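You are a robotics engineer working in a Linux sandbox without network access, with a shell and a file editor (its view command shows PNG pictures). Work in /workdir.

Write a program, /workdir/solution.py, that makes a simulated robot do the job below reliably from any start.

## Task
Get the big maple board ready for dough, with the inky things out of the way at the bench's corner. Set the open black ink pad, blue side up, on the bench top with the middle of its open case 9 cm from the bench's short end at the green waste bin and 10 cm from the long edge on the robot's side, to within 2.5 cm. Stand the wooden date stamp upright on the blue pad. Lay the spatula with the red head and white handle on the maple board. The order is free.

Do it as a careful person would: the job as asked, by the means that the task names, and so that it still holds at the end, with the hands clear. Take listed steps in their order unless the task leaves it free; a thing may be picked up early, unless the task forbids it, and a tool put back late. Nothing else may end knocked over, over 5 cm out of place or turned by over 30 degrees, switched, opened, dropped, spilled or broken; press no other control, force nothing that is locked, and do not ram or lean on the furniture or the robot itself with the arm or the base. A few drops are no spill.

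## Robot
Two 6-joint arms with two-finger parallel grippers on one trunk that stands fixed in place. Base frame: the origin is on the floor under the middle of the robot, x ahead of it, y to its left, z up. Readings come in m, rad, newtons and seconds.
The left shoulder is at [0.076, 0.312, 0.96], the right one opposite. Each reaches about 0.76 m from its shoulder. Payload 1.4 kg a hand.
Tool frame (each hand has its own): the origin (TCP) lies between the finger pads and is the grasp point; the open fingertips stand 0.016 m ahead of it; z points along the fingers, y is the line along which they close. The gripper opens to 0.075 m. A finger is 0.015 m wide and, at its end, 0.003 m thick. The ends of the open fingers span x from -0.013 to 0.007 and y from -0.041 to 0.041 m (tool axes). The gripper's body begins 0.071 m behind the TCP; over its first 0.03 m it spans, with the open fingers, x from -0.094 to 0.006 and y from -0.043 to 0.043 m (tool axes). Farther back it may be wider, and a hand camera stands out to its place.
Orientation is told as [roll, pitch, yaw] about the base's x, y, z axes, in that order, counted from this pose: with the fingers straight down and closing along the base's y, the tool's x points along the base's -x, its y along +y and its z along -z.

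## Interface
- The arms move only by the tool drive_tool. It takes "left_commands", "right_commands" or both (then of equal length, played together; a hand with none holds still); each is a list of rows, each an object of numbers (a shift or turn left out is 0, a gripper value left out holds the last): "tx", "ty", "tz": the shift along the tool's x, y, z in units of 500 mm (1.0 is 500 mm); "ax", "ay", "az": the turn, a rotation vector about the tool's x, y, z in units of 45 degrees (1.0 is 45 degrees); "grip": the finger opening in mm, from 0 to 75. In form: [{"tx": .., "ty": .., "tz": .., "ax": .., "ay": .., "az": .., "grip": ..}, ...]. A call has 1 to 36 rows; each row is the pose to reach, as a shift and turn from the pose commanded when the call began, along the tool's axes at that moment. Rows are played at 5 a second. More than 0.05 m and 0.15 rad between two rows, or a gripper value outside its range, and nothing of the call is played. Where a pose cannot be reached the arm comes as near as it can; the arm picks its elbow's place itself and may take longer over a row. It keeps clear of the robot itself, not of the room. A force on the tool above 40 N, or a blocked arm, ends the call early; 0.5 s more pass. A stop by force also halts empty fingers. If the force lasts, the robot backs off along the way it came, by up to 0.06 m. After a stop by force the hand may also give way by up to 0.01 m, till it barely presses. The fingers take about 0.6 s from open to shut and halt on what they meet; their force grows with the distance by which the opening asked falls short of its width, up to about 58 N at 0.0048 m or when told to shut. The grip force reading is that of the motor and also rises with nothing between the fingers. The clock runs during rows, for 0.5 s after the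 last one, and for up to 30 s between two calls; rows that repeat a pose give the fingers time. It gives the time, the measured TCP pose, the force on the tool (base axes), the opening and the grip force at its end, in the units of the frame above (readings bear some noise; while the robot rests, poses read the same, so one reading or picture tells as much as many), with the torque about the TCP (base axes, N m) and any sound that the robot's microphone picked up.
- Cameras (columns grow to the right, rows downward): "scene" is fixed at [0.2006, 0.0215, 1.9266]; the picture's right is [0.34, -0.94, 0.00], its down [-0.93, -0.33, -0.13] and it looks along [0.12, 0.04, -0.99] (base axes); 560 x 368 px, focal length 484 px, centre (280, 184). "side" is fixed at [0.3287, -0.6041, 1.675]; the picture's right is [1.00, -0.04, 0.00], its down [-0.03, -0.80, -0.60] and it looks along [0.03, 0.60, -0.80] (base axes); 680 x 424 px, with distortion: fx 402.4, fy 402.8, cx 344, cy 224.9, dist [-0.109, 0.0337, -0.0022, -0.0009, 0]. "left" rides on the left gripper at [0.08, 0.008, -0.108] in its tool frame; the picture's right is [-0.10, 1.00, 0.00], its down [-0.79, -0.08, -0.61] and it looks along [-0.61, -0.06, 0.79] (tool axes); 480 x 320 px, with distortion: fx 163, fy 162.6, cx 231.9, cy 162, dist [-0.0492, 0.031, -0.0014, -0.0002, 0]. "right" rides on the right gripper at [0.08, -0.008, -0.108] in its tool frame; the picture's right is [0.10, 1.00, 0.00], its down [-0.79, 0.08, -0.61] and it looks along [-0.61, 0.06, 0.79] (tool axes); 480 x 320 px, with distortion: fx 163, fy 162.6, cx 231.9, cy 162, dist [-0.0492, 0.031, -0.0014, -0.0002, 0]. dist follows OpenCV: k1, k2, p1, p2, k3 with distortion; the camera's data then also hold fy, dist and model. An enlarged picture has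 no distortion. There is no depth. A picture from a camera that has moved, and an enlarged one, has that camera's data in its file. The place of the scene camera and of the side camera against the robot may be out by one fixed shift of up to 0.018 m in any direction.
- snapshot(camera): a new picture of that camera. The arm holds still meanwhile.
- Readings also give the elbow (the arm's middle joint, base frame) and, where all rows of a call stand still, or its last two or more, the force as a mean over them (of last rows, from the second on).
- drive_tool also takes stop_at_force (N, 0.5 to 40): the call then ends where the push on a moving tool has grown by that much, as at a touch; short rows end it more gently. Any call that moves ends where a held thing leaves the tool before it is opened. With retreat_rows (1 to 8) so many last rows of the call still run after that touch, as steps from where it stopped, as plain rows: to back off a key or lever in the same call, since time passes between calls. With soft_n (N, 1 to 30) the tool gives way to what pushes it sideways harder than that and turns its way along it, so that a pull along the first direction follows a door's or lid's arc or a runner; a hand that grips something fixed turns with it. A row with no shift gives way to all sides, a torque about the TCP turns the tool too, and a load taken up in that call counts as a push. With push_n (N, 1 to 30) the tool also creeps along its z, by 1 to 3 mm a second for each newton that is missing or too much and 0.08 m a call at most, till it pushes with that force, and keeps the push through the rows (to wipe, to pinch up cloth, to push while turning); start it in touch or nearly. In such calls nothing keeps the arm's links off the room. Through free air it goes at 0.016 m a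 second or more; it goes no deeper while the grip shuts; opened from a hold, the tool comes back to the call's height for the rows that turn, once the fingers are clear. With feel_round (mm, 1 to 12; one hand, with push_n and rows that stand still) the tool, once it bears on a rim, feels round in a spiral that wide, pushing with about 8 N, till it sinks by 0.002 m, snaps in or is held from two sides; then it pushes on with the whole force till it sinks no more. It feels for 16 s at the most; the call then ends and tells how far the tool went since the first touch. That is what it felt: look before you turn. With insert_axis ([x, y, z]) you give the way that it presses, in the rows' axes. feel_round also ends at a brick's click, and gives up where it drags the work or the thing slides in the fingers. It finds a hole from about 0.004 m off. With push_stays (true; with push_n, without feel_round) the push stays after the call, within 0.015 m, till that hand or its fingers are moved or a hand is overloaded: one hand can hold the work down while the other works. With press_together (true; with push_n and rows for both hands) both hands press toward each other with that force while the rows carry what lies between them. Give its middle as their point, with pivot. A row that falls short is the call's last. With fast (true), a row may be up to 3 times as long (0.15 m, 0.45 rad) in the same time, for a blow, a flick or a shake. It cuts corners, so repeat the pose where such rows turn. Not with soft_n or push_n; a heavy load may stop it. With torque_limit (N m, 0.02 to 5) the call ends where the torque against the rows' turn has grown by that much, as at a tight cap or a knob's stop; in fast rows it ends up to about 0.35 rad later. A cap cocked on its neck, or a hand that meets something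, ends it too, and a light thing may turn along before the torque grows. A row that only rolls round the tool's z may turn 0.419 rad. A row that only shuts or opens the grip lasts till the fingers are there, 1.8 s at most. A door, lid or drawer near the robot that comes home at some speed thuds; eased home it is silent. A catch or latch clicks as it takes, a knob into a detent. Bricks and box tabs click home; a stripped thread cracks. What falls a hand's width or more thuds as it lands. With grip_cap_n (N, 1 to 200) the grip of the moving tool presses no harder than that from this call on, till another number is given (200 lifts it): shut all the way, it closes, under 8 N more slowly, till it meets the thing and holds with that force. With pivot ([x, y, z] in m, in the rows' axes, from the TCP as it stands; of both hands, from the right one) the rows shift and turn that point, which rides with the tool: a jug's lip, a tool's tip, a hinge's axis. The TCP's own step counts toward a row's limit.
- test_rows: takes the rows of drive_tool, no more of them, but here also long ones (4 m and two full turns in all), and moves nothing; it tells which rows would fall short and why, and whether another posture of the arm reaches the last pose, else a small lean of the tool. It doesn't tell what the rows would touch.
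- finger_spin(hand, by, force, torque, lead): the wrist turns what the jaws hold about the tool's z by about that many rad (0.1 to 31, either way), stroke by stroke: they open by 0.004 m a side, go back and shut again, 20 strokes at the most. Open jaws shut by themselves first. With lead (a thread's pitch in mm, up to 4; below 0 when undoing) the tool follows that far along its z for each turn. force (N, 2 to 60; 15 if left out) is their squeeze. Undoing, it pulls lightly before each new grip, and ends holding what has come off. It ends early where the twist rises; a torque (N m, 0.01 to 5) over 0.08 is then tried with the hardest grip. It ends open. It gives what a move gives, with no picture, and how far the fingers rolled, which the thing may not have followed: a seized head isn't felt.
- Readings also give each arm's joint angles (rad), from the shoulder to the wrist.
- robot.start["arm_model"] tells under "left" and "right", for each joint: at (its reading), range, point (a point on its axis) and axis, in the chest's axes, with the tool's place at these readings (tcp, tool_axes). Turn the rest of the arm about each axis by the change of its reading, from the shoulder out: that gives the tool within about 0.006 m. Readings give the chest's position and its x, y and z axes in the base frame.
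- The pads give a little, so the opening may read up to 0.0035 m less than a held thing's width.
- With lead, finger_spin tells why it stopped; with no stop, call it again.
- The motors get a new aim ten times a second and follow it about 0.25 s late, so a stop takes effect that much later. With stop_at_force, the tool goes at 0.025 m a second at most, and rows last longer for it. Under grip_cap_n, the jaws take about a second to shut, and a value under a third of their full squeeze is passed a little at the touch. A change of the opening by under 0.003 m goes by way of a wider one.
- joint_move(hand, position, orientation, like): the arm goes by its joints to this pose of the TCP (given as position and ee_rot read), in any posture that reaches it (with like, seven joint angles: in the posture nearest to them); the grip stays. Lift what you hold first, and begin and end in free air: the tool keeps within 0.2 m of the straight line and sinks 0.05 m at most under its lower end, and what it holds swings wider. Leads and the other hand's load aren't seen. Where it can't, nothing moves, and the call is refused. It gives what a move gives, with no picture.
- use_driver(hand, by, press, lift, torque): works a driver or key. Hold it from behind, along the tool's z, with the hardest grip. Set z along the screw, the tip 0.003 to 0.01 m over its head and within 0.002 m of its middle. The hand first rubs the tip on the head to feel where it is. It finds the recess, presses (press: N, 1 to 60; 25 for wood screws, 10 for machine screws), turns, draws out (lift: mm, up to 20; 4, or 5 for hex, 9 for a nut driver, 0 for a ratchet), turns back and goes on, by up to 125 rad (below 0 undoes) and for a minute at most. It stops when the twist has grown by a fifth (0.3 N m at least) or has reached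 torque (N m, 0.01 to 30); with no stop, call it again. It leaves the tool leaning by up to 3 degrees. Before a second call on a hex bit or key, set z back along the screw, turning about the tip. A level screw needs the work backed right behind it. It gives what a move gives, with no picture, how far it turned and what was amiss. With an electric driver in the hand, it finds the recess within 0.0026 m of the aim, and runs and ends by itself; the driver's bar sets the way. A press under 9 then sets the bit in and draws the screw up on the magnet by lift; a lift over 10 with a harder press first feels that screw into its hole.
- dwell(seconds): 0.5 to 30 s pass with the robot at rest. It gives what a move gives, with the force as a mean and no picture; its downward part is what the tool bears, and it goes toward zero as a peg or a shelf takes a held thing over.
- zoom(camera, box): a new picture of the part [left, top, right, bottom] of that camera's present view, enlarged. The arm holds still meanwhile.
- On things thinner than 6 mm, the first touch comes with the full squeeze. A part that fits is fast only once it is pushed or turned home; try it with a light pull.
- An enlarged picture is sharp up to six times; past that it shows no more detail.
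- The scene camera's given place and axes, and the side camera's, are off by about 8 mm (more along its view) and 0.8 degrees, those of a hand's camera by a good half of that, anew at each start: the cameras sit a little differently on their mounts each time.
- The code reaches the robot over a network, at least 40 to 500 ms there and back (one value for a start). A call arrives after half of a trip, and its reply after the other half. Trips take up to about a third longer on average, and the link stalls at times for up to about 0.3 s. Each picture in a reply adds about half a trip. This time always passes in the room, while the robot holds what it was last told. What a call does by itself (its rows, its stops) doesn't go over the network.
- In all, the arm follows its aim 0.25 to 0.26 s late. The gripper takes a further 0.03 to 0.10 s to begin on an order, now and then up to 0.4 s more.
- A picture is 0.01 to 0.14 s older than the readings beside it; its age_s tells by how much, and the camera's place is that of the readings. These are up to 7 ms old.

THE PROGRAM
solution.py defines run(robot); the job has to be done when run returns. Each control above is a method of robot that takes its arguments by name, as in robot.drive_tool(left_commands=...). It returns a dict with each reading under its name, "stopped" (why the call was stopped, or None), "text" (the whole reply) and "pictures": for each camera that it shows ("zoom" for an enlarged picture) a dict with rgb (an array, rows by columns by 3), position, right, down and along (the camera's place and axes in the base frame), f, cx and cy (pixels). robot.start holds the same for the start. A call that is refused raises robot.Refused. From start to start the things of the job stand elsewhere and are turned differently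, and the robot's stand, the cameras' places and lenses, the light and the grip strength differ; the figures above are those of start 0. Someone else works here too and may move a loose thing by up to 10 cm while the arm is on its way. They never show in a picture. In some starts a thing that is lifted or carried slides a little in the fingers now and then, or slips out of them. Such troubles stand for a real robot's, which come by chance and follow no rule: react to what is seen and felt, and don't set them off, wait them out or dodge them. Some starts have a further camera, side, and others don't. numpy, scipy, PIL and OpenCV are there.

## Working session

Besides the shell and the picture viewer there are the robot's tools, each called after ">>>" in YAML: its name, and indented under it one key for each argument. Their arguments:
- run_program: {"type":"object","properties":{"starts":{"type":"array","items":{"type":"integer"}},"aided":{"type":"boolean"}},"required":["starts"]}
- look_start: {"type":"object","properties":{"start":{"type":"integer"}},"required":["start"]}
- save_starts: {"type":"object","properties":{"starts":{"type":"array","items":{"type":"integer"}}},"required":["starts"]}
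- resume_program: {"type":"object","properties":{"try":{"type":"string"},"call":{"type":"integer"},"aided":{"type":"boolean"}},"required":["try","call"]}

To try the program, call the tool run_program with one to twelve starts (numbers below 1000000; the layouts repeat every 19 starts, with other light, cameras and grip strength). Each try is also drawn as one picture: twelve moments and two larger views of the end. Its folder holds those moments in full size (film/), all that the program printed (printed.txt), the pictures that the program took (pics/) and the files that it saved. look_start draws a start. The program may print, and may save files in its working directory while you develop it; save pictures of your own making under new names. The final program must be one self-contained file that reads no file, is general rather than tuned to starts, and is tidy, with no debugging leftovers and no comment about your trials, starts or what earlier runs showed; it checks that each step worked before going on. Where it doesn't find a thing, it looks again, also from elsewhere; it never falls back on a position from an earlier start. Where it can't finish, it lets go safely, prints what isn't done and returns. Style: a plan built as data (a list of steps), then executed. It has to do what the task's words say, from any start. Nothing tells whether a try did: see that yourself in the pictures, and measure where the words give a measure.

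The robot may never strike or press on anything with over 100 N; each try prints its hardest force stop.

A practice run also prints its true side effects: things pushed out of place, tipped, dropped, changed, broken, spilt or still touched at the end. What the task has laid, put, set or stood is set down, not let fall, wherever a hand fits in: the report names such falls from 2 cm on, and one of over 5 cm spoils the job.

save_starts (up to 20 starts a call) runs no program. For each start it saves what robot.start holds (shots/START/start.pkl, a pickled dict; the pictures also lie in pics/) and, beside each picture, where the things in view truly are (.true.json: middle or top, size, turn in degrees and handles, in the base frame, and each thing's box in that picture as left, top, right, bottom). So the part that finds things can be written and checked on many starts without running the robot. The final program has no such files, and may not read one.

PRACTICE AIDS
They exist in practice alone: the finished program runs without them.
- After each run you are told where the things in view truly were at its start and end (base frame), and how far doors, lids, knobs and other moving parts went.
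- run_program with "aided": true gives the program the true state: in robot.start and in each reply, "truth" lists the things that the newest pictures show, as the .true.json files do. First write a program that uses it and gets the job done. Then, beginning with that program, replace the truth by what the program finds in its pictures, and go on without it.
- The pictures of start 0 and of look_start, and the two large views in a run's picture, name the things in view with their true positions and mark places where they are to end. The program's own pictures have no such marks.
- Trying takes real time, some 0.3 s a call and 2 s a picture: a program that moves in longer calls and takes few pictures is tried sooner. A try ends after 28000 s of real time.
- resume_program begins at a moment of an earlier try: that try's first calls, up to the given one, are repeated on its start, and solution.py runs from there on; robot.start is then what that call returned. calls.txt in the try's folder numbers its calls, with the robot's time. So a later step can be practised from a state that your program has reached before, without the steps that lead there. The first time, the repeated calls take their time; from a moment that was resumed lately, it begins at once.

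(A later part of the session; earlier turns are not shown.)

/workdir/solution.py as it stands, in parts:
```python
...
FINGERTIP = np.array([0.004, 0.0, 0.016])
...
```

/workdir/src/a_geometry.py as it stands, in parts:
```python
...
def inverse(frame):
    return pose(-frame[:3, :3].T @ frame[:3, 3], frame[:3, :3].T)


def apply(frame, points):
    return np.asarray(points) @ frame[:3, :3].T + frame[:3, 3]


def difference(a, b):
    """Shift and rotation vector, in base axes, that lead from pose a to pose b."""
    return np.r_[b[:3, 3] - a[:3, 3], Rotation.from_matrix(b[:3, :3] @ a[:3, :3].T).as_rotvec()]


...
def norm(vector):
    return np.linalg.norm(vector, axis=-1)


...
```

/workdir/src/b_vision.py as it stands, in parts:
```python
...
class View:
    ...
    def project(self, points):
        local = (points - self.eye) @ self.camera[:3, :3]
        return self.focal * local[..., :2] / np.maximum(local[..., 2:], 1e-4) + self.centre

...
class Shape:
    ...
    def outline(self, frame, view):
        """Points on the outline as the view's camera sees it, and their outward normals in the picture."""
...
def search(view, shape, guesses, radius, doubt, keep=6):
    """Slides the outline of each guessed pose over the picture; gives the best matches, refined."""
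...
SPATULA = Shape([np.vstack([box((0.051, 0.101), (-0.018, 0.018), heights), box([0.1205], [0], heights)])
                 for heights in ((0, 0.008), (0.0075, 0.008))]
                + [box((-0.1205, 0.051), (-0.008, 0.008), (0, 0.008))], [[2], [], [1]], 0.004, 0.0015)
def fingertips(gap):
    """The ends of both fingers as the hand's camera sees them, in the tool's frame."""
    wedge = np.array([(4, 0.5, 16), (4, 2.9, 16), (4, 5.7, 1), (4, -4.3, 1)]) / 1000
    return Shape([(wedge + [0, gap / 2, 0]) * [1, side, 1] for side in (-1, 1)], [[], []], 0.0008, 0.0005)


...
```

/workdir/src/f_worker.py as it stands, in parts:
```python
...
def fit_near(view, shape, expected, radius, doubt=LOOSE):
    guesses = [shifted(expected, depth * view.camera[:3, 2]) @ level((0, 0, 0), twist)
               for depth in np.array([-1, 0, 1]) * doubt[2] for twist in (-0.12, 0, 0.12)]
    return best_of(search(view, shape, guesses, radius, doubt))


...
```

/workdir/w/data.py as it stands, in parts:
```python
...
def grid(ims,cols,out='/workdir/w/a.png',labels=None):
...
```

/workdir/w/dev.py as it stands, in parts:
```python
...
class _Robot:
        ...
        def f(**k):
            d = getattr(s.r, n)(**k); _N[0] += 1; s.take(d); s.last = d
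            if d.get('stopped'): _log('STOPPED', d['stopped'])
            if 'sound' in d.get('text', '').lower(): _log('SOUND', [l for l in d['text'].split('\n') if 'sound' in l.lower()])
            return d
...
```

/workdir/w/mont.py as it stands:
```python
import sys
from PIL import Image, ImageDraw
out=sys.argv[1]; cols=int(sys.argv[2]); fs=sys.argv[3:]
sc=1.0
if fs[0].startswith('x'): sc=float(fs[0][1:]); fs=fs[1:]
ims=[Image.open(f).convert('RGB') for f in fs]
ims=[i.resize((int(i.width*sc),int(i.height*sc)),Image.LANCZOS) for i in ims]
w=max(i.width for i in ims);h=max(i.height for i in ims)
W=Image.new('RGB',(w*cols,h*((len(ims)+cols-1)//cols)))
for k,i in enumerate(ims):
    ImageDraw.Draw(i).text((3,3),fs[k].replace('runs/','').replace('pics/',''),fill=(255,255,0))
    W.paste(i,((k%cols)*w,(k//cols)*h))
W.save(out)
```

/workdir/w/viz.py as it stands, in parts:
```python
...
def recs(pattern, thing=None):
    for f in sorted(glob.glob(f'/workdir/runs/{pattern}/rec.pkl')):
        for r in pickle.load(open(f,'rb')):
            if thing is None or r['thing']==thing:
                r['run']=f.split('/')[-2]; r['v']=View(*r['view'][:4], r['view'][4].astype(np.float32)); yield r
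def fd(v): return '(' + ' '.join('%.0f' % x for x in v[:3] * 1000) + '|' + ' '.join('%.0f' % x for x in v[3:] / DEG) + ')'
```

```bash
cd /workdir && for s in 8 11; do echo == $s; grep -E "spot date|fingers|choose date" runs/015_start$s/log.txt | cut -c1-150 | uniq -f1 | head -9; done; python3 w/mont.py /tmp/m.png 3 $(ls runs/015_start8/*FAIL* | sed -n '1p;2p;7p') $(ls runs/015_start11/*FAIL* | head -1) $(ls runs/015_start11/o*inkpad* | sed -n '7p;10p')
```

```text
== 8
[3] fingers left True 0.64/1.00 [  75.285    9.233 -107.414]
[6] fingers right False 0.49/1.00 [  79.764   -6.937 -107.367]
[8] fingers right True 0.56/1.00 [  80.264  -14.839 -106.808]
[16] spot date stamp scene 0.84/1.00 err (14 -10 -0 | -0.0 -0.0 179.5) TRUE [0.693, 0.151, 0.949] yaw -142.0 tilt 0 z [0.91, 0.988]
[53] spot date stamp scene 0.84/1.00 err (15 -10 -1 | -0.0 -0.0 179.4) TRUE [0.693, 0.151, 0.949] yaw -142.0 tilt 0 z [0.91, 0.988]
[53] choose date stamp left 2.0 [0.708 0.141 0.971] h-13 l60 r0 > [0.589 0.04  0.972] h-13 l60 r0 RELAY
[58] spot date stamp scene 0.85/1.00 err (14 -10 0 | -0.0 -0.0 179.4) TRUE [0.693, 0.151, 0.949] yaw -142.0 tilt 0 z [0.91, 0.988]
[58] choose date stamp left 2.0 [0.707 0.141 0.972] h-13 l60 r0 > [0.589 0.04  0.972] h-13 l60 r0 RELAY
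[63] spot date stamp scene 0.84/1.00 err (14 -10 -0 | -0.0 -0.0 179.5) TRUE [0.693, 0.151, 0.949] yaw -142.0 tilt 0 z [0.91, 0.988]
== 11
[3] fingers left True 0.71/1.00 [  78.559    8.873 -109.235]
[6] fingers right True 0.70/1.00 [  74.588   -6.724 -105.845]
[14] spot date stamp scene 0.86/1.00 err (-4 14 -1 | 0.0 -0.0 179.8) TRUE [0.607, 0.127, 0.949] yaw -133.0 tilt 0 z [0.91, 0.988]
[39] spot date stamp scene 0.86/1.00 err (-4 14 -1 | 0.0 -0.0 179.7) TRUE [0.607, 0.127, 0.949] yaw -133.0 tilt 0 z [0.91, 0.988]
[59] spot date stamp scene 0.86/1.00 err (-4 14 -1 | 0.0 -0.0 179.6) TRUE [0.607, 0.127, 0.949] yaw -133.0 tilt 0 z [0.91, 0.988]
[103] spot date stamp scene 0.86/1.00 err (-4 14 -1 | -0.0 -0.0 179.8) TRUE [0.607, 0.127, 0.949] yaw -133.0 tilt 0 z [0.91, 0.988]
[142] spot date stamp scene 0.86/1.00 err (-4 14 -1 | 0.0 -0.0 179.5) TRUE [0.607, 0.127, 0.949] yaw -133.0 tilt 0 z [0.91, 0.988]
[229] spot date stamp scene 0.86/1.00 err (-4 14 -0 | -0.0 -0.0 179.5) TRUE [0.607, 0.127, 0.949] yaw -133.0 tilt 0 z [0.91, 0.988]
[229] choose date stamp right 0.5 [0.603 0.141 0.972] h37 l60 r0 > [ 0.56  -0.089  0.956] h77 l60 r-0 
```

View /tmp/m.png

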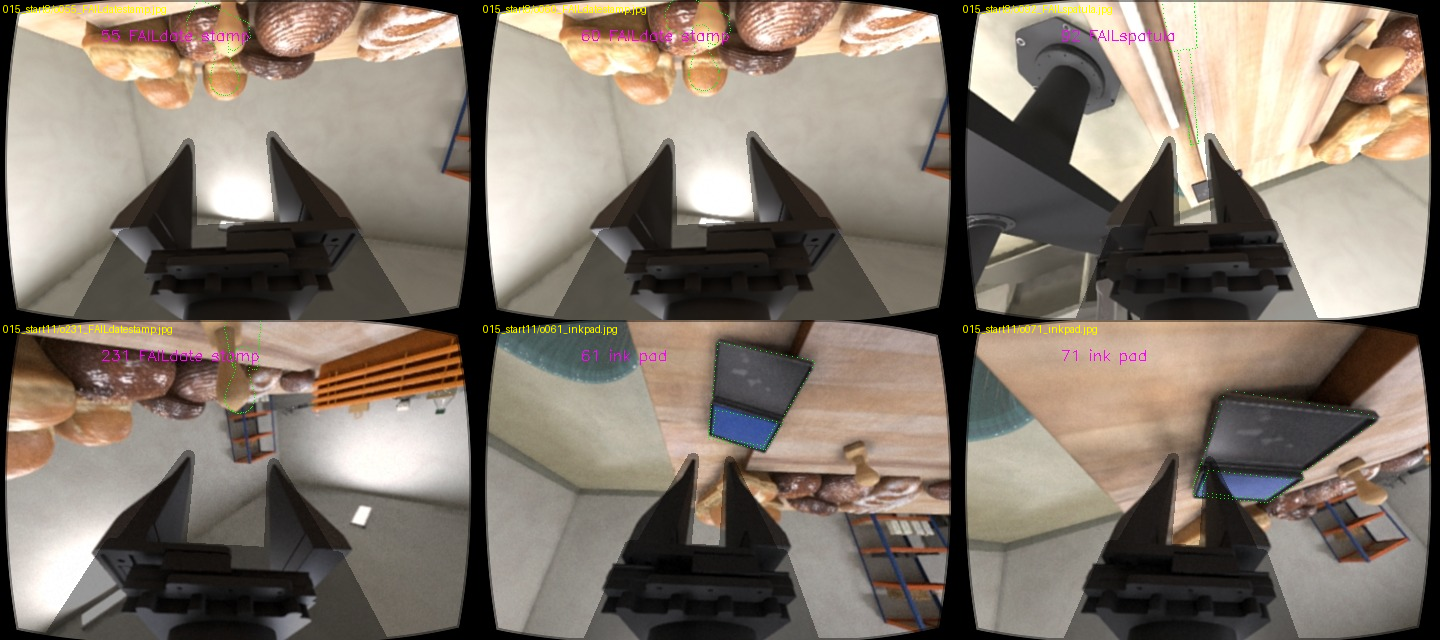

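```bash
cd /workdir && show(){ echo "== $1"; awk -F'[][]' -v a=$2 -v b=$3 '$2>=a && $2<=b' runs/015_start$1/log.txt | grep -v "spot date\|TROUBLE in p" | sed 's/TRUE//; s/   play/p/' | cut -c1-165 | grep -v "$4"; }; show 1 28 36 "spot spat"; show 9 35 44 "spot spat"; show 10 105 114 "spot ink"; show 11 30 66 "spot spat\| p r"; show 11 274 282 "spot ink"; show 8 134 142 "spot ink"
```

```text
== 1
[28] p r 2 [ 0.55  -0.039  0.936] h-3 l42 r6 lag (8 6 11 | 1.6 -2.5 -0.1) F [-0.7, -0.4, 0.7] gap 0.0281 0.1
[28] touched (4 3 2 | 1.9 -2.5 0.0)
[29] p r 4 [ 0.551 -0.04   0.937] h-3 l42 r6 lag (8 5 11 | 1.6 -2.6 -0.2) F [1.3, 1.3, 2.1] gap 0.0018 52.5
[30] p r 5 [ 0.547 -0.042  0.94 ] h-3 l41 r5 lag (-1 1 -14 | -0.8 1.1 -0.1) F [-0.6, 0.0, -2.0] gap 0.0018 52.0
[31] p r 3 [ 0.548 -0.041  0.956] h-3 l42 r6 lag (-3 0 -13 | -0.6 1.2 0.0) F [-0.8, 0.5, -2.0] gap 0.0 40.2
[31] TROUBLE in check_hold the ink pad is no longer in the hand
[31] TROUBLE in check_hold the ink pad is no longer in the hand
[32] p r 4 [ 0.55  -0.04   0.961] h-3 l42 r6 lag (-1 1 -8 | -0.4 0.7 0.0) F [-1.7, -1.0, -0.8] gap 0.0119 0.0
[33] p r 9 [ 0.534 -0.041  1.016] h-3 l43 r7 lag (4 0 -6 | -0.1 0.3 0.1) F [6.5, 2.6, 2.1] gap 0.0119 0.0
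[34] p r 5 [ 0.534 -0.043  1.072] h-3 l45 r8 lag (-0 -1 4 | 0.2 -0.5 -0.1) F [-5.1, -3.4, -4.1] gap 0.0119 0.1
[35] p r 27 [-0.033 -0.525  1.075] h-114 l18 r-0 lag (1 3 -1 | -0.1 -0.1 -0.3) F [1.1, 1.2, -3.1] gap 0.0119 0.1
[36] spot ink pad scene 0.94/1.00 err (7 -11 0 | -0.0 -0.0 0.2)  [0.571, 0.009, 0.918] yaw 89.0 tilt 0 z [0.91, 0.926]
== 9
[35] p r 4 [ 0.499 -0.045  0.943] h-1 l28 r2 lag (-4 -2 -6 | -0.5 1.0 0.2) F [-2.8, -1.8, -1.8] gap 0.0018 55.2
[36] p r 2 [ 0.502 -0.043  0.951] h-1 l29 r2 lag (-4 -2 -4 | -0.5 1.1 0.2) F [-4.1, -3.2, -2.7] gap 0.0018 55.2
[37] hold ink pad 0.93/0.72 change (1 2 2 | -0.0 0.1 -2.0) tilt 0.4 err (15 3 2 | -0.0 0.4 -2.0)  [0.52, 0.013, 0.939] yaw 89.0 tilt 1 z [0.93, 0.948]
[38] STOPPED stopped in row 14 (right hand): the held thing left the tool; the commanded pose is now the measured one
[38] TROUBLE in check_hold the ink pad is no longer in the hand
[39] p r 4 [ 0.467 -0.176  0.952] h-1 l30 r2 lag (0 -0 0 | -0.0 -0.0 -0.0) F [-0.5, -0.3, 0.3] gap 0.012 0.0
[40] p r 9 [ 0.456 -0.175  0.998] h-1 l29 r2 lag (1 -0 -9 | -0.5 1.0 -0.0) F [-0.2, -1.0, -2.0] gap 0.012 0.0
[41] p r 5 [ 0.458 -0.173  1.052] h-1 l31 r3 lag (-2 -1 0 | 0.1 -0.6 0.2) F [-3.7, -1.4, -3.2] gap 0.012 0.1
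[42] p r 23 [-0.034 -0.547  1.066] h-110 l21 r-2 lag (3 2 -1 | 0.3 -0.2 0.1) F [2.9, 0.5, 0.2] gap 0.012 0.0
[43] spot ink pad scene 0.94/1.00 err (9 2 -0 | 0.0 -0.0 -0.4)  [0.499, -0.065, 0.918] yaw 90.0 tilt 0 z [0.91, 0.926]
[44] choose ink pad right 0.9 [ 0.484 -0.116  0.929] h-0 l26 r0 > [ 0.42  -0.358  0.899] h-1 l26 r0 
== 10
[105] p l 5 [0.36  0.175 0.911] h-84 l18 r-1 lag (-2 1 -6 | 0.3 0.9 -0.2) F [-0.6, 0.1, -2.0] gap 0.015 57.4
[106] p l 2 [0.361 0.174 0.917] h-84 l18 r-1 lag (-2 1 -6 | 0.4 1.2 0.0) F [1.4, 0.4, -1.2] gap 0.015 57.1
[107] hold spatula 0.84/0.48 change (-3 1 1 | -0.4 0.1 -0.2) tilt 0.6 err (4 -9 2 | -0.2 0.5 1.4)  [0.362, 0.17, 0.903] yaw -86.0 tilt 0 z [0.899, 0.908]
[108] STOPPED stopped in row 8 (left hand): the held thing left the tool; the commanded pose is now the measured one
[108] TROUBLE in check_hold the spatula is no longer in the hand
[109] p l 4 [0.402 0.159 0.95 ] h-84 l19 r0 lag (-1 0 0 | 0.1 0.2 -0.1) F [0.2, 0.2, 0.1] gap 0.012 0.1
[110] p l 9 [0.401 0.169 1.005] h-84 l19 r0 lag (-2 1 -4 | 0.3 0.5 0.1) F [-0.3, 0.3, -1.3] gap 0.012 0.1
[111] p l 5 [0.397 0.172 1.05 ] h-84 l20 r2 lag (-1 2 -2 | 0.2 0.5 0.1) F [-0.3, -0.3, -2.9] gap 0.012 0.1
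[112] p l 27 [-0.033  0.548  1.066] h110 l22 r0 lag (0 1 -1 | -0.2 -0.4 -0.1) F [1.1, -2.6, -2.7] gap 0.012 0.0
[114] spot spatula scene 0.84/1.00 err (10 4 0 | 0.0 0.0 -1.5)  [0.36, 0.163, 0.884] yaw -94.0 tilt 0 z [0.88, 0.888]
[114] choose spatula left 1.8 [0.371 0.182 0.896] h-96 l30 r-0 > [0.535 0.217 0.926] h-81 l30 r0 
== 11
[32] hold ink pad 0.90/0.72 change (2 3 1 | -0.2 -0.7 -1.5) tilt 0.8 err (-6 18 2 | -0.2 -0.8 -2.0)  [0.569, 0.006, 0.94] yaw 90.0 tilt 1 z [0.932, 0.949]
[33] STOPPED stopped in row 13 (right hand): the held thing left the tool; the commanded pose is now the measured one
[33] TROUBLE in check_hold the ink pad is no longer in the hand
[38] spot ink pad scene 0.92/1.00 err (-8 16 -0 | 0.0 -0.0 -0.2)  [0.527, -0.047, 0.918] yaw 90.0 tilt 0 z [0.91, 0.926]
[39] choose ink pad right 0.5 [ 0.494 -0.085  0.929] h-0 l26 r0 > [ 0.406 -0.194  0.899] h-1 l26 r0 
[41] sight ink pad 0.93/1.00 err (-8 17 -0 | 0.0 -0.0 -0.2) corr (-12 14 1 | -1.1 2.1 -2.0)  [0.527, -0.047, 0.918] yaw 90.0 tilt 0 z [0.91, 0.926]
[41] choose ink pad right 0.5 [ 0.495 -0.084  0.929] h-0 l26 r0 > [ 0.406 -0.194  0.899] h-1 l26 r0 
[43] sight ink pad 0.92/0.88 err (-6 17 0 | -0.0 0.0 -0.5) corr (-12 14 -1 | -1.3 2.0 -2.0)  [0.527, -0.047, 0.918] yaw 90.0 tilt 0 z [0.91, 0.926]
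[43] choose ink pad right 0.5 [ 0.497 -0.083  0.929] h-0 l26 r-0 > [ 0.406 -0.194  0.899] h-1 l26 r0 
[46] sight ink pad 0.91/0.88 err (-6 17 0 | -0.0 0.0 0.0) corr (-12 14 -1 | -1.7 1.5 -2.0)  [0.527, -0.047, 0.918] yaw 90.0 tilt 0 z [0.91, 0.926]
[46] choose ink pad right 0.5 [ 0.497 -0.084  0.929] h0 l26 r-0 > [ 0.406 -0.194  0.899] h-1 l26 r0 
[55] TROUBLE in touch_down the right hand felt nothing beneath it
[58] spot ink pad scene 0.90/1.00 err (-6 15 0 | 0.0 -0.0 -2.7)  [0.53, -0.102, 0.906] yaw 90.0 tilt 19 z [0.88, 0.932]
[59] choose ink pad right 0.9 [ 0.497 -0.14   0.899] h-3 l26 r0 > [ 0.406 -0.194  0.899] h-1 l26 r0 
[61] sight ink pad 0.88/1.00 err (-6 15 0 | 0.0 0.1 -2.7) corr (-13 36 -10 | -9.5 1.9 -2.7)  [0.53, -0.102, 0.906] yaw 90.0 tilt 19 z [0.88, 0.932]
[61] choose ink pad right 0.9 [ 0.497 -0.14   0.899] h-3 l26 r0 > [ 0.406 -0.194  0.899] h-1 l26 r0 
[63] sight ink pad 0.88/0.88 err (-6 15 -0 | 0.1 0.4 -2.7) corr (-10 28 5 | -18.2 4.0 -1.4)  [0.53, -0.102, 0.906] yaw 90.0 tilt 19 z [0.88, 0.932]
[63] choose ink pad right 0.9 [ 0.497 -0.14   0.899] h-3 l26 r0 > [ 0.406 -0.194  0.899] h-1 l26 r0 
[65] sight ink pad 0.91/0.88 err (-6 15 0 | -0.1 -0.7 -2.6) corr (-15 31 2 | -21.4 2.1 -5.6)  [0.53, -0.102, 0.906] yaw 90.0 tilt 19 z [0.88, 0.932]
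[65] choose ink pad right 0.9 [ 0.497 -0.14   0.899] h-3 l27 r-0 > [ 0.406 -0.194  0.899] h-1 l26 r0 
== 11
[274] p l 3 [0.37  0.144 0.914] h-89 l15 r0 lag (0 4 -8 | 0.8 1.1 0.0) F [0.4, -0.4, -2.5] gap 0.015 56.2
[275] hold spatula 0.88/0.55 change (3 0 1 | -0.7 0.7 0.7) tilt 1.5 err (-8 -4 2 | -0.5 1.4 0.6)  [0.372, 0.147, 0.899] yaw -89.0 tilt 1 z [0.894, 0.904]
[276] STOPPED stopped in row 11 (left hand): the held thing left the tool; the commanded pose is now the measured one
[276] TROUBLE in check_hold the spatula is no longer in the hand
[277] p l 4 [0.422 0.193 0.952] h-89 l15 r2 lag (0 -0 -0 | -0.1 -0.2 0.0) F [4.2, -1.0, 0.6] gap 0.0119 0.0
[278] p l 9 [0.418 0.196 1.006] h-89 l15 r2 lag (-3 0 -3 | 0.2 0.2 0.0) F [-2.5, -0.4, -1.7] gap 0.0119 0.0
[279] p l 5 [0.405 0.197 1.048] h-89 l17 r6 lag (-1 2 -4 | 0.2 0.4 -0.1) F [0.5, 0.4, -1.0] gap 0.0119 0.0
[280] p l 28 [-0.024  0.541  1.065] h110 l19 r0 lag (-1 4 -4 | 0.3 -0.5 -0.0) F [-1.2, 2.4, 1.3] gap 0.0119 0.1
[282] spot spatula scene 0.87/1.00 err (-5 18 0 | 0.0 0.0 -0.5)  [0.367, 0.154, 0.884] yaw -105.0 tilt 0 z [0.88, 0.888]
[282] choose spatula left 1.9 [0.364 0.181 0.896] h-105 l12 r-0 > [0.492 0.277 0.926] h-90 l12 r0 
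== 8
[134] p l 3 [0.439 0.244 0.911] h88 l19 r-6 lag (-17 3 -14 | 1.2 4.7 -0.1) F [-2.1, -0.1, -4.4] gap 0.0153 59.2
[135] hold spatula 0.87/0.39 change (10 -21 1 | -15.7 0.4 -4.7) tilt 15.0 err (7 -19 3 | -15.1 -0.1 -9.6)  [0.444, 0.226, 0.906] yaw -87.0 tilt 4 z [0.899, 0.912]
[136] STOPPED stopped in row 10 (left hand): the held thing left the tool; the commanded pose is now the measured one
[136] TROUBLE in check_hold the spatula is no longer in the hand
[137] p l 4 [0.475 0.254 0.959] h85 l34 r-10 lag (0 -0 0 | 0.0 -0.0 -0.1) F [0.6, 0.6, 0.4] gap 0.0121 0.1
[138] p l 11 [0.482 0.241 1.02 ] h86 l35 r-14 lag (-1 -1 -4 | -0.4 0.5 0.0) F [-0.2, 1.4, -1.9] gap 0.0121 0.1
[139] p l 31 [-0.032  0.55   1.047] h110 l31 r5 lag (1 -3 -2 | -0.4 -0.4 -0.5) F [1.8, -1.1, 0.6] gap 0.0121 0.1
[141] spot spatula scene 0.84/1.00 err (17 -11 -0 | 0.0 -0.0 -0.3)  [0.464, 0.224, 0.914] yaw -87.0 tilt 0 z [0.91, 0.918]
[141] choose spatula left 3.1 [0.477 0.226 0.926] h-87 l27 r12 > [0.558 0.254 0.926] h-87 l27 r12 
[142] p l 28 [0.451 0.258 1.033] h-88 l18 r7 lag (-2 -1 4 | 0.1 -0.3 0.1) F [-4.0, 0.5, -2.4] gap 0.032 0.2
```

```bash
cd /workdir && cat > w/show.sh <<'EOF'
#!/bin/bash
# show.sh RUN_startN from to [exclude]
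echo "== $1"; awk -F'[][]' -v a=$2 -v b=$3 '$2>=a && $2<=b' /workdir/runs/$1/log.txt | grep -v "TROUBLE in pl\|TROUBLE in pu" | sed 's/TRUE //; s/   play/p/; s/ z \[.*\]$//; s/0\.\([0-9]\)/.\1/g; s/, / /g; s/  */ /g' | cut -c1-150 | grep -v "${4:-zzzz}"
EOF
chmod +x w/show.sh; w/show.sh 015_start8 96 135 "spot ink\|spot date" | tail -32; w/show.sh 015_start14 75 100 "spot"
```

```text
[108] p l 3 [.428 .236 .891] h86 l18 r-7 lag (0 -16 16 | -3.3 -.7 -1.0) F [.3 -3.7 9.1] gap .0321 .3
[109] p l 3 [.428 .236 .89 ] h86 l18 r-8 lag (-3 -23 15 | -4.9 -.3 -2.0) F [-1.3 -4.9 9.2] gap .0321 .2
[110] p l 3 [.428 .236 .89 ] h86 l18 r-8 lag (-5 -28 15 | -6.3 .2 -2.5) F [-4.4 -3.8 8.9] gap .0321 1.7
[111] p l 2 [.428 .237 .891] h87 l18 r-8 lag (-7 -27 15 | -6.3 .5 -2.8) F [-3.0 -4.9 9.5] gap .0321 1.2
[112] p l 2 [.428 .237 .891] h87 l18 r-8 lag (-10 -27 15 | -6.3 1.0 -3.0) F [-8.3 -3.7 9.5] gap .0321 1.1
[113] sight spatula .90/.72 err (7 6 0 | -.0 .0 -1.7) corr (4 -9 24 | -6.9 -5.5 .0) [.434 .218 .884] yaw -9.0 tilt 0
[113] choose spatula left 3.0 [.438 .235 .896] h88 l17 r-12 > [.559 .252 .926] h88 l17 r-12 
[114] p l 3 [.429 .237 .892] h88 l18 r-5 lag (-12 -27 18 | -6.6 1.2 -2.6) F [-7.2 -3.3 1.0] gap .0321 1.5
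[115] p l 2 [.429 .237 .892] h88 l18 r-5 lag (-15 -27 22 | -6.6 2.0 -2.5) F [-7.6 -3.6 11.1] gap .0323 1.5
[116] p l 2 [.429 .237 .892] h88 l18 r-5 lag (-19 -27 23 | -6.5 2.9 -2.5) F [-6.9 -4.9 13.9] gap .0323 2.0
[117] p l 2 [.43 .236 .892] h87 l18 r-5 lag (-22 -27 24 | -6.5 3.7 -2.8) F [-1.2 -3.3 15.1] gap .0325 1.7
[118] p l 2 [.43 .237 .892] h88 l18 r-6 lag (-24 -27 24 | -6.5 4.3 -2.9) F [-5.7 -3.6 16.2] gap .0325 2.3
[119] sight spatula .90/.71 err (7 5 0 | -.0 .0 -2.0) corr (4 -9 20 | -6.6 -6.9 .0) [.434 .218 .884] yaw -9.0 tilt 0
[119] choose spatula left 3.5 [.438 .234 .896] h88 l17 r-12 > [.559 .252 .926] h88 l17 r-12 
[120] p l 2 [.43 .236 .892] h88 l18 r-5 lag (-23 -27 21 | -6.0 3.9 -2.8) F [-1.3 -4.1 13.2] gap .0325 1.7
[121] p l 2 [.43 .236 .892] h87 l17 r-5 lag (-23 -27 21 | -6.1 4.1 -2.9) F [-6.5 -4.4 13.4] gap .0325 1.8
[122] p l 2 [.43 .236 .892] h87 l17 r-5 lag (-23 -27 21 | -6.1 4.2 -3.1) F [-3.9 -4.7 15.0] gap .0325 2.0
[123] p l 2 [.43 .236 .892] h87 l17 r-5 lag (-23 -27 21 | -6.1 4.3 -3.3) F [-4.4 -5.4 14.4] gap .0323 2.9
[124] p l 2 [.43 .236 .892] h88 l17 r-5 lag (-23 -26 21 | -6.1 4.4 -3.1) F [-4.1 -3.4 14.3] gap .0325 2.0
[125] sight spatula .90/.71 err (7 6 0 | -.0 .0 -1.9) corr (4 -9 21 | -6.8 -7.8 .0) [.434 .218 .884] yaw -9.0 tilt 0
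[125] choose spatula left 3.7 [.438 .235 .896] h88 l17 r-12 > [.529 .252 .926] h88 l17 r-12 
[126] p l 3 [.43 .236 .893] h88 l18 r-5 lag (-24 -27 27 | -6.1 3.6 -3.0) F [-9.9 -2.3 15.8] gap .0325 2.2
[127] p l 2 [.43 .237 .893] h88 l18 r-5 lag (-24 -27 31 | -6.1 3.6 -3.0) F [-8.0 -3.4 18.0] gap .0325 1.9
[128] p l 2 [.43 .237 .893] h88 l18 r-5 lag (-24 -27 35 | -6.1 3.6 -3.0) F [-8.0 -3.2 2.2] gap .0325 2.4
[129] p l 3 [.43 .237 .893] h88 l18 r-5 lag (-24 -27 29 | -6.1 3.6 -3.0) F [-8.3 -3.8 17.6] gap .0325 2.4
[129] touched (-4 -7 17 | -1.6 -.6 .3)
[130] p l 4 [.438 .241 .89 ] h88 l19 r-6 lag (-16 -22 27 | -5.4 1.8 -3.0) F [-6.8 -2.0 14.9] gap .0153 58.9
[131] p l 5 [.439 .243 .89 ] h89 l19 r-7 lag (-19 -18 -0 | -4.1 3.8 -2.1) F [-6.8 -2.0 .8] gap .0153 58.6
[132] p l 4 [.439 .252 .899] h88 l22 r-6 lag (-18 -8 -10 | -1.3 4.3 -1.1) F [-4.9 -.3 -2.0] gap .0153 59.1
[133] p l 3 [.439 .25 .903] h88 l21 r-6 lag (-17 0 -16 | .9 4.7 -.3) F [-1.6 -.7 -4.0] gap .0153 59.1
[134] p l 3 [.439 .244 .911] h88 l19 r-6 lag (-17 3 -14 | 1.2 4.7 -.1) F [-2.1 -.1 -4.4] gap .0153 59.2
[135] hold spatula .87/.39 change (10 -21 1 | -15.7 .4 -4.7) tilt 15.0 err (7 -19 3 | -15.1 -.1 -9.6) [.444 .226 .906] yaw -87.0 tilt 4
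== 015_start14
[75] p l 4 [.652 .024 1.008] h-9 l63 r9 lag (0 1 2 | .2 -.0 -.2) F [-2.2 1.6 -.6] gap .029 59.8
[76] hold date stamp .81/.82 change (0 -0 0 | -1.7 -2.5 .8) tilt 2.5 err (3 -12 0 | 3.3 -1.9 -177.3) [.654 .033 .965] yaw -176.0 tilt 0
[77] p l 28 [ .473 -.214 1.002] h-86 l60 r14 lag (2 2 -3 | .5 .8 .9) F [-1.1 1.9 -5.3] gap .029 6.1
[78] hold date stamp .86/.81 change (0 0 0 | .0 -.3 .5) tilt 1.2 err (-3 -14 -4 | -1.3 1.3 -176.5) [.481 -.196 .965] yaw 107.0 tilt 2
[78] sight ink pad .92/.47 err (-4 -12 0 | -.0 .0 2.0) corr (7 -2 -16 | 3.5 3.0 .0) [.433 -.214 .888] yaw 9.0 tilt 0
[79] p l 5 [ .463 -.227 .977] h-86 l61 r14 lag (3 1 -6 | .4 .2 .2) F [7.1 -5.0 1.5] gap .029 59.9
[80] p l 3 [ .459 -.227 .979] h-86 l60 r13 lag (3 2 -16 | 1.3 1.1 .5) F [-1.8 1.4 -2.2] gap .029 59.8
[81] p l 3 [ .456 -.229 .988] h-86 l61 r14 lag (1 1 -16 | 1.6 1.4 .4) F [6.2 -6.5 .5] gap .029 6.0
[82] p l 2 [ .458 -.228 .989] h-86 l62 r14 lag (-0 1 -16 | 1.6 1.4 .4) F [1.8 -2.7 -1.4] gap .029 6.1
[83] hold date stamp .87/.82 change (0 -2 0 | .3 -.1 -.7) tilt .4 err (-1 -15 5 | .1 .6 -177.7) [.465 -.211 .945] yaw 107.0 tilt 1
[83] sight ink pad .92/.57 err (-1 -17 0 | .0 .0 2.4) corr (7 -2 -20 | 2.8 2.3 .0) [.433 -.218 .888] yaw 89.0 tilt 0
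[84] p l 3 [ .461 -.235 1.009] h-86 l63 r15 lag (1 1 -0 | .4 .0 .1) F [-6.6 7.7 -4.7] gap .029 6.0
[85] p l 3 [ .461 -.235 .999] h-86 l61 r14 lag (0 2 4 | .2 -.1 .0) F [-6.1 6.7 -2.4] gap .029 59.5
[86] p l 2 [ .462 -.235 .996] h-86 l62 r14 lag (0 2 6 | -.1 -.3 -.1) F [.8 .6 .4] gap .029 6.1
[87] p l 2 [ .462 -.236 .99 ] h-86 l61 r13 lag (0 1 3 | .1 -.1 -.1) F [7.1 -7.4 2.5] gap .029 59.8
[88] p l 2 [ .462 -.235 .988] h-87 l61 r13 lag (0 2 -2 | .4 .3 -.3) F [-2.8 3.5 -2.6] gap .029 6.3
[89] p l 4 [ .465 -.237 .977] h-86 l61 r13 lag (3 -1 -1 | -.1 -.1 -.2) F [1.9 -11.5 2.9] gap .029 6.9
[90] p l 2 [ .463 -.238 .977] h-86 l62 r14 lag (3 -2 3 | -.5 -.4 -.3) F [6.2 -7.4 2.2] gap .029 59.9
[91] p l 2 [ .463 -.237 .976] h-86 l62 r14 lag (3 -2 6 | -.9 -.8 -.2) F [.7 -2.2 2.7] gap .029 59.8
[92] p l 2 [ .463 -.237 .977] h-86 l62 r14 lag (3 -2 2 | -.9 -.8 -.3) F [1.1 -2.2 -.1] gap .029 59.5
[92] touched (1 -2 -1 | -1.0 -.7 -.2)
[93] hold date stamp .86/.81 change (-0 -1 0 | -1.3 .5 .4) tilt 2.3 err (-2 -18 -1 | .3 -3.5 -177.3) [.471 -.22 .933] yaw 107.0 tilt 1
[94] p l 4 [ .461 -.234 .969] h-86 l61 r13 lag (1 1 -6 | .2 .2 .0) F [4.2 -4.0 .7] gap .069 .0
[95] p l 8 [ .454 -.209 .999] h-86 l60 r12 lag (-0 -1 -8 | .9 .8 .3) F [4.8 -6.0 1.0] gap .069 .1
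[96] sight date stamp .90/1.00 err (2 -15 -0 | -.0 -.0 -178.8) corr (7 -2 -18 | 2.6 2.1 .0) [.472 -.22 .933] yaw 107.0 tilt 0
[96] DID date stamp
[97] p l 5 [ .446 -.201 1.055] h-85 l63 r14 lag (2 -1 -11 | .9 .6 -.2) F [6.0 -6.1 3.6] gap .069 .1
[98] p l 33 [-.038 .547 1.088] h110 l19 r-1 lag (-3 1 -0 | .4 .2 -.2) F [-1.1 2.3 2.4] gap .069 .0
[100] choose spatula left 1.5 [.364 .05 .896] h-91 l12 r-0 > [.505 .213 .926] h-91 l12 r0 
```

```bash
cd /workdir && grep -h "hold" runs/015*/log.txt | grep -v TROUBLE | python3 -c "
import sys,re,numpy as np
D={}
for l in sys.stdin:
    m=re.search(r'hold (.*?) ([\d.]+)/([\d.]+) change \((.*?)\) tilt ([\d.]+).* tilt (\d+)',l)
    if m: D.setdefault(m[1],[]).append([float(m[2]),float(m[3]),float(m[5]),float(m[6])]+[float(x) for x in m[4].replace('|','').split()])
for k,v in D.items():
    v=np.array(v); print(k,len(v),'score min %.2f'%v[:,0].min(),'share min %.2f'%v[:,1].min())
    print('  seen tilt',np.sort(v[:,2])[-12:].round().astype(int),'true',np.sort(v[:,3])[-12:].astype(int)); print('  shift',np.sort(np.linalg.norm(v[:,4:7],axis=1))[-12:].round().astype(int),'turn',np.sort(np.linalg.norm(v[:,7:],axis=1))[-12:].round().astype(int))
"; python3 w/mont.py /tmp/m.png 3 runs/015_start8/o135_hold.jpg $(ls runs/015_start8/o1[012]*spatula.jpg | tail -1) $(ls runs/015_start8/pics/*zoom* | grep png | sed -n 3p)
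```

```text
ink pad 46 score min 0.89 share min 0.69
  seen tilt [2 2 2 2 2 2 2 2 2 2 2 5] true [2 2 2 2 2 2 2 2 2 2 3 4]
  shift [ 5  5  6  6  6  6  7  7 10 10 10 11] turn [2 2 2 2 2 2 2 2 2 3 3 4]
date stamp 40 score min 0.76 share min 0.81
  seen tilt [2 2 2 3 3 3 3 3 4 4 5 6] true [3 3 3 3 3 3 3 3 3 3 4 4]
  shift [1 2 2 2 2 2 2 2 2 3 3 4] turn [3 3 3 3 3 3 4 4 4 4 6 7]
spatula 51 score min 0.68 share min 0.31
  seen tilt [ 5  5  5  6  6  7  8  8  9 10 14 15] true [ 7  7  7  8 11 11 11 12 12 12 14 16]
  shift [ 6  7  9  9  9 12 12 13 18 19 21 23] turn [ 4  5  5  6  6  7  9  9  9 10 13 16]
```

View /tmp/m.png

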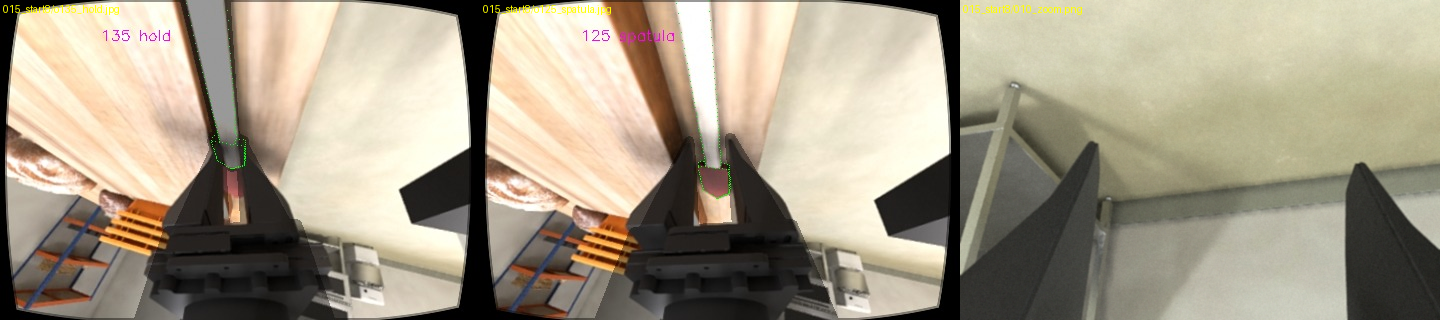

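```bash
cd /workdir && for s in 8 1 4 6 9 10 11 12 13 14 2 3; do echo "== $s"; awk '/choose spatula/{f=1} f' runs/015_start$s/log.txt | grep -E "sight spat|touched|hold spat" | python3 -c "
import sys,re
o=[]
for l in sys.stdin:
    n=l[1:l.index(']')]
    if 'sight' in l:
        m=re.search(r'spatula 0(\S+?)/(\S+).*corr \(\S+ \S+ (\S+) \| (\S+) (\S+)',l); o.append('%s:S%s z%s %.0f,%.0f'%(n,m[2][1:],m[3],float(m[4]),float(m[5])))
    elif 'touched' in l: o.append('T'+l.split()[4])
    else:
        m=re.search(r'spatula 0(\S+?)/(\S+).*\) tilt (\S+) err.* tilt (\d+)',l); o.append('%s:H%s %.0f/%s'%(n,m[2][1:],float(m[3]),m[4]))
print(' | '.join(o))"; done
```

```text
== 8
85:S.71 z7 1,-0 | 87:S.74 z19 -3,2 | 89:S.58 z31 -1,1 | 97:S.71 z15 -3,0 | 99:S.71 z27 -6,1 | 101:S.80 z25 -7,0 | 107:S.72 z21 -6,-3 | 113:S.72 z24 -7,-6 | 119:S.71 z20 -7,-7 | 125:S.71 z21 -7,-8 | T17 | 135:H.39 15/4 | 143:S.85 z13 -5,-7 | 146:S.83 z14 -4,-7 | 150:S.80 z14 -4,-7 | 156:S.82 z13 -4,-6 | T0 | 166:H.53 6/14 | 168:H.53 5/16 | 172:H.52 3/11 | T14 | 181:H.54 5/12 | 184:S.83 z-0 -2,-6
== 1
119:S.74 z9 -1,-0 | 122:S.91 z3 -2,-0 | 127:S.87 z3 -2,0 | T3 | 137:H.51 9/1 | 139:H.53 8/7 | 142:H.54 1/0 | T-0 | 151:H.55 1/0 | 154:S.71 z5 -3,-1
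== 4
94:S.83 z1 3,1 | 96:S.91 z1 3,-2 | 99:S.84 z1 2,-4 | 104:S.89 z-1 1,-4 | T6 | 113:H.61 4/0 | 115:H.61 3/4 | 121:H.59 3/3 | T10 | 131:H.57 1/6 | 134:S.85 z2 1,-5
== 6
97:S.64 z3 0,-1 | 99:S.87 z3 0,-4 | 102:S.86 z3 -1,-4 | T8 | 111:H.48 7/1 | 113:H.57 4/6 | 115:H.57 0/3 | T5 | 122:H.56 2/2 | 125:S.72 z7 -2,-5
== 9
127:S.90 z10 0,-0 | 129:S.75 z8 -1,-0 | 132:S.71 z6 -1,0 | T7 | 140:H.37 1/0 | 142:H.37 14/2 | 145:H.42 0/12 | T-11 | 158:H.53 2/7 | 161:S.76 z5 -1,0
== 10
90:S.83 z5 1,-1 | 92:S.89 z2 0,-1 | 97:S.84 z3 0,-0 | T4 | 107:H.48 1/0 | 116:S.79 z4 0,-0 | 119:S.91 z1 0,-1 | 121:S.89 z1 1,-1 | T3 | 130:H.56 0/1 | 132:H.55 4/0 | 135:H.55 1/3 | T2 | 143:H.56 1/4 | 146:S.76 z2 1,-4
== 11
261:S.00 z-4 2,0 | 264:S.87 z1 3,0 | 266:S.86 z1 3,0 | T4 | 275:H.55 2/1 | 284:S.96 z-2 2,2 | 286:S.87 z-0 2,1 | 289:S.84 z1 3,1 | T3 | 299:H.53 0/0 | 301:H.54 1/1 | 304:H.54 0/1 | T1 | 313:H.54 1/0 | 316:S.82 z2 2,1
== 12
94:S.96 z-10 1,6 | 96:S.89 z-2 2,6 | 99:S.85 z-1 2,6 | T6 | 108:H.52 1/0 | 110:H.51 1/2 | 113:H.51 0/2 | T2 | 121:H.54 2/2 | 124:S.85 z-1 1,6
== 13
93:S.90 z8 3,1 | 95:S.88 z7 3,2 | 98:S.72 z4 2,2 | 102:S.65 z2 2,2 | T9 | 110:H.31 1/0 | 112:H.41 10/3 | 116:H.59 8/8 | T-14 | 134:H.46 5/11 | 137:S.85 z8 4,3
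== 14
102:S.89 z-4 1,2 | 104:S.72 z-3 2,5 | 107:S.85 z0 2,4 | 110:S.87 z-2 2,1 | 116:S.83 z-2 1,2 | T4 | 124:H.53 4/0 | 126:H.53 1/6 | 130:H.54 4/6 | T7 | 140:H.54 1/1 | 143:S.63 z1 -1,1
== 2
99:S.90 z3 2,-1 | 101:S.95 z-1 3,-3 | 104:S.91 z-1 2,-5 | T8 | 112:H.65 6/1 | 114:H.61 3/7 | 118:H.60 1/11 | T8 | 126:H.60 2/12 | 129:S.84 z5 2,-7
== 3
95:S.96 z-3 -1,-0 | 97:S.88 z3 -0,-0 | 100:S.87 z3 0,-0 | T1 | 111:H.55 2/1 | 113:H.56 1/1 | 116:H.56 0/1 | T3 | 124:H.56 0/1 | 127:S.72 z6 1,-2
```

```bash
cd /workdir && w/show.sh 015_start8 96 107 "spot\|choose"; cat > w/t.py <<'EOF'
from viz import *
ims=[]
for r in recs('015_start8','spatula'):
    if r['n'] not in (97,101,107,135): continue
    v=r['v']; f=fit_near(v,SPATULA,r['expected'],.04)
    print(r['n'],f.score,fd(difference(r['expected'],f.pose)), apply(inverse(f.pose)@r['tool'],FINGERTIP))
    s=4;x0=175
    im=cv2.resize(v.rgb[0:215,x0:x0+100],None,fx=s,fy=s,interpolation=cv2.INTER_CUBIC)
    for q in v.project(SPATULA.outline(f.pose,v)[0]):
        q=(q-[x0,0]+.5)*s-.5; cv2.circle(im,(int(q[0]),int(q[1])),1,(0,255,0),-1)
    for q in v.project(apply(r['tool'],fingertips(.032 if r['n']<130 else .0153).corners)):
        q=(q-[x0,0]+.5)*s-.5; cv2.circle(im,(int(q[0]),int(q[1])),2,(255,0,0),-1)
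    ims.append(im)
grid(ims,4)
EOF
python3 w/t.py
```

```text
== 015_start8
[96] p l 32 [.434 .213 1.02 ] h90 l15 r-8 lag (-2 -1 0 | -.2 .1 -.3) F [-5.1 1.5 -3.4] gap .032 .0
[97] sight spatula .88/.71 err (-20 1 0 | .0 .0 -3.6) corr (4 -9 15 | -2.6 .4 .0) [.434 .218 .884] yaw -9.0 tilt 0
[98] p l 8 [.406 .23 .925] h86 l16 r-6 lag (0 -3 -1 | -.2 .6 .1) F [2.9 -1.4 .9] gap .032 .0
[99] sight spatula .91/.71 err (-4 1 0 | .0 -.0 -2.0) corr (4 -9 27 | -6.0 1.3 .0) [.434 .218 .884] yaw -9.0 tilt 0
[100] p l 3 [.417 .232 .913] h87 l19 r-7 lag (-4 0 0 | -.3 .6 -.3) F [-3.3 2.0 -1.0] gap .032 .0
[101] sight spatula .90/.80 err (-1 -0 0 | -.0 .0 -2.2) corr (4 -9 25 | -6.7 .3 .0) [.434 .218 .884] yaw -9.0 tilt 0
[102] p l 5 [.428 .234 .893] h87 l19 r-7 lag (1 -3 6 | -.6 -.7 -.2) F [-.2 -.9 1.0] gap .032 .1
[103] p l 2 [.428 .235 .891] h87 l20 r-7 lag (2 -5 9 | -.9 -1.2 -.3) F [-3.6 -.2 3.5] gap .032 .2
[104] p l 2 [.428 .235 .892] h87 l19 r-6 lag (2 -6 12 | -1.3 -1.6 -.3) F [-2.8 -.3 5.4] gap .032 .2
[105] p l 2 [.428 .235 .892] h87 l19 r-6 lag (3 -8 16 | -1.7 -1.9 -.4) F [-.7 -2.0 7.9] gap .032 .1
[106] p l 2 [.428 .235 .892] h87 l19 r-6 lag (4 -10 20 | -1.9 -2.2 -.6) F [-.8 -1.6 9.9] gap .032 .0
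[107] sight spatula .89/.72 err (4 6 0 | -.0 .0 -2.4) corr (4 -9 21 | -6.0 -3.4 .0) [.434 .218 .884] yaw -9.0 tilt 0
97 0.8845529855719719 (-38 16 16|2 1 -4) [-0.0141 -0.0266  0.1381]
101 0.8982064373926435 (1 -0 2|1 1 -0) [0.0042 0.0094 0.0419]
107 0.8942892645340546 (3 6 3|-1 4 -0) [0.0016 0.0031 0.0168]
135 0.7524527030718821 (7 -46 7|-8 1 -1) [0.0515 0.0055 0.0158]
```

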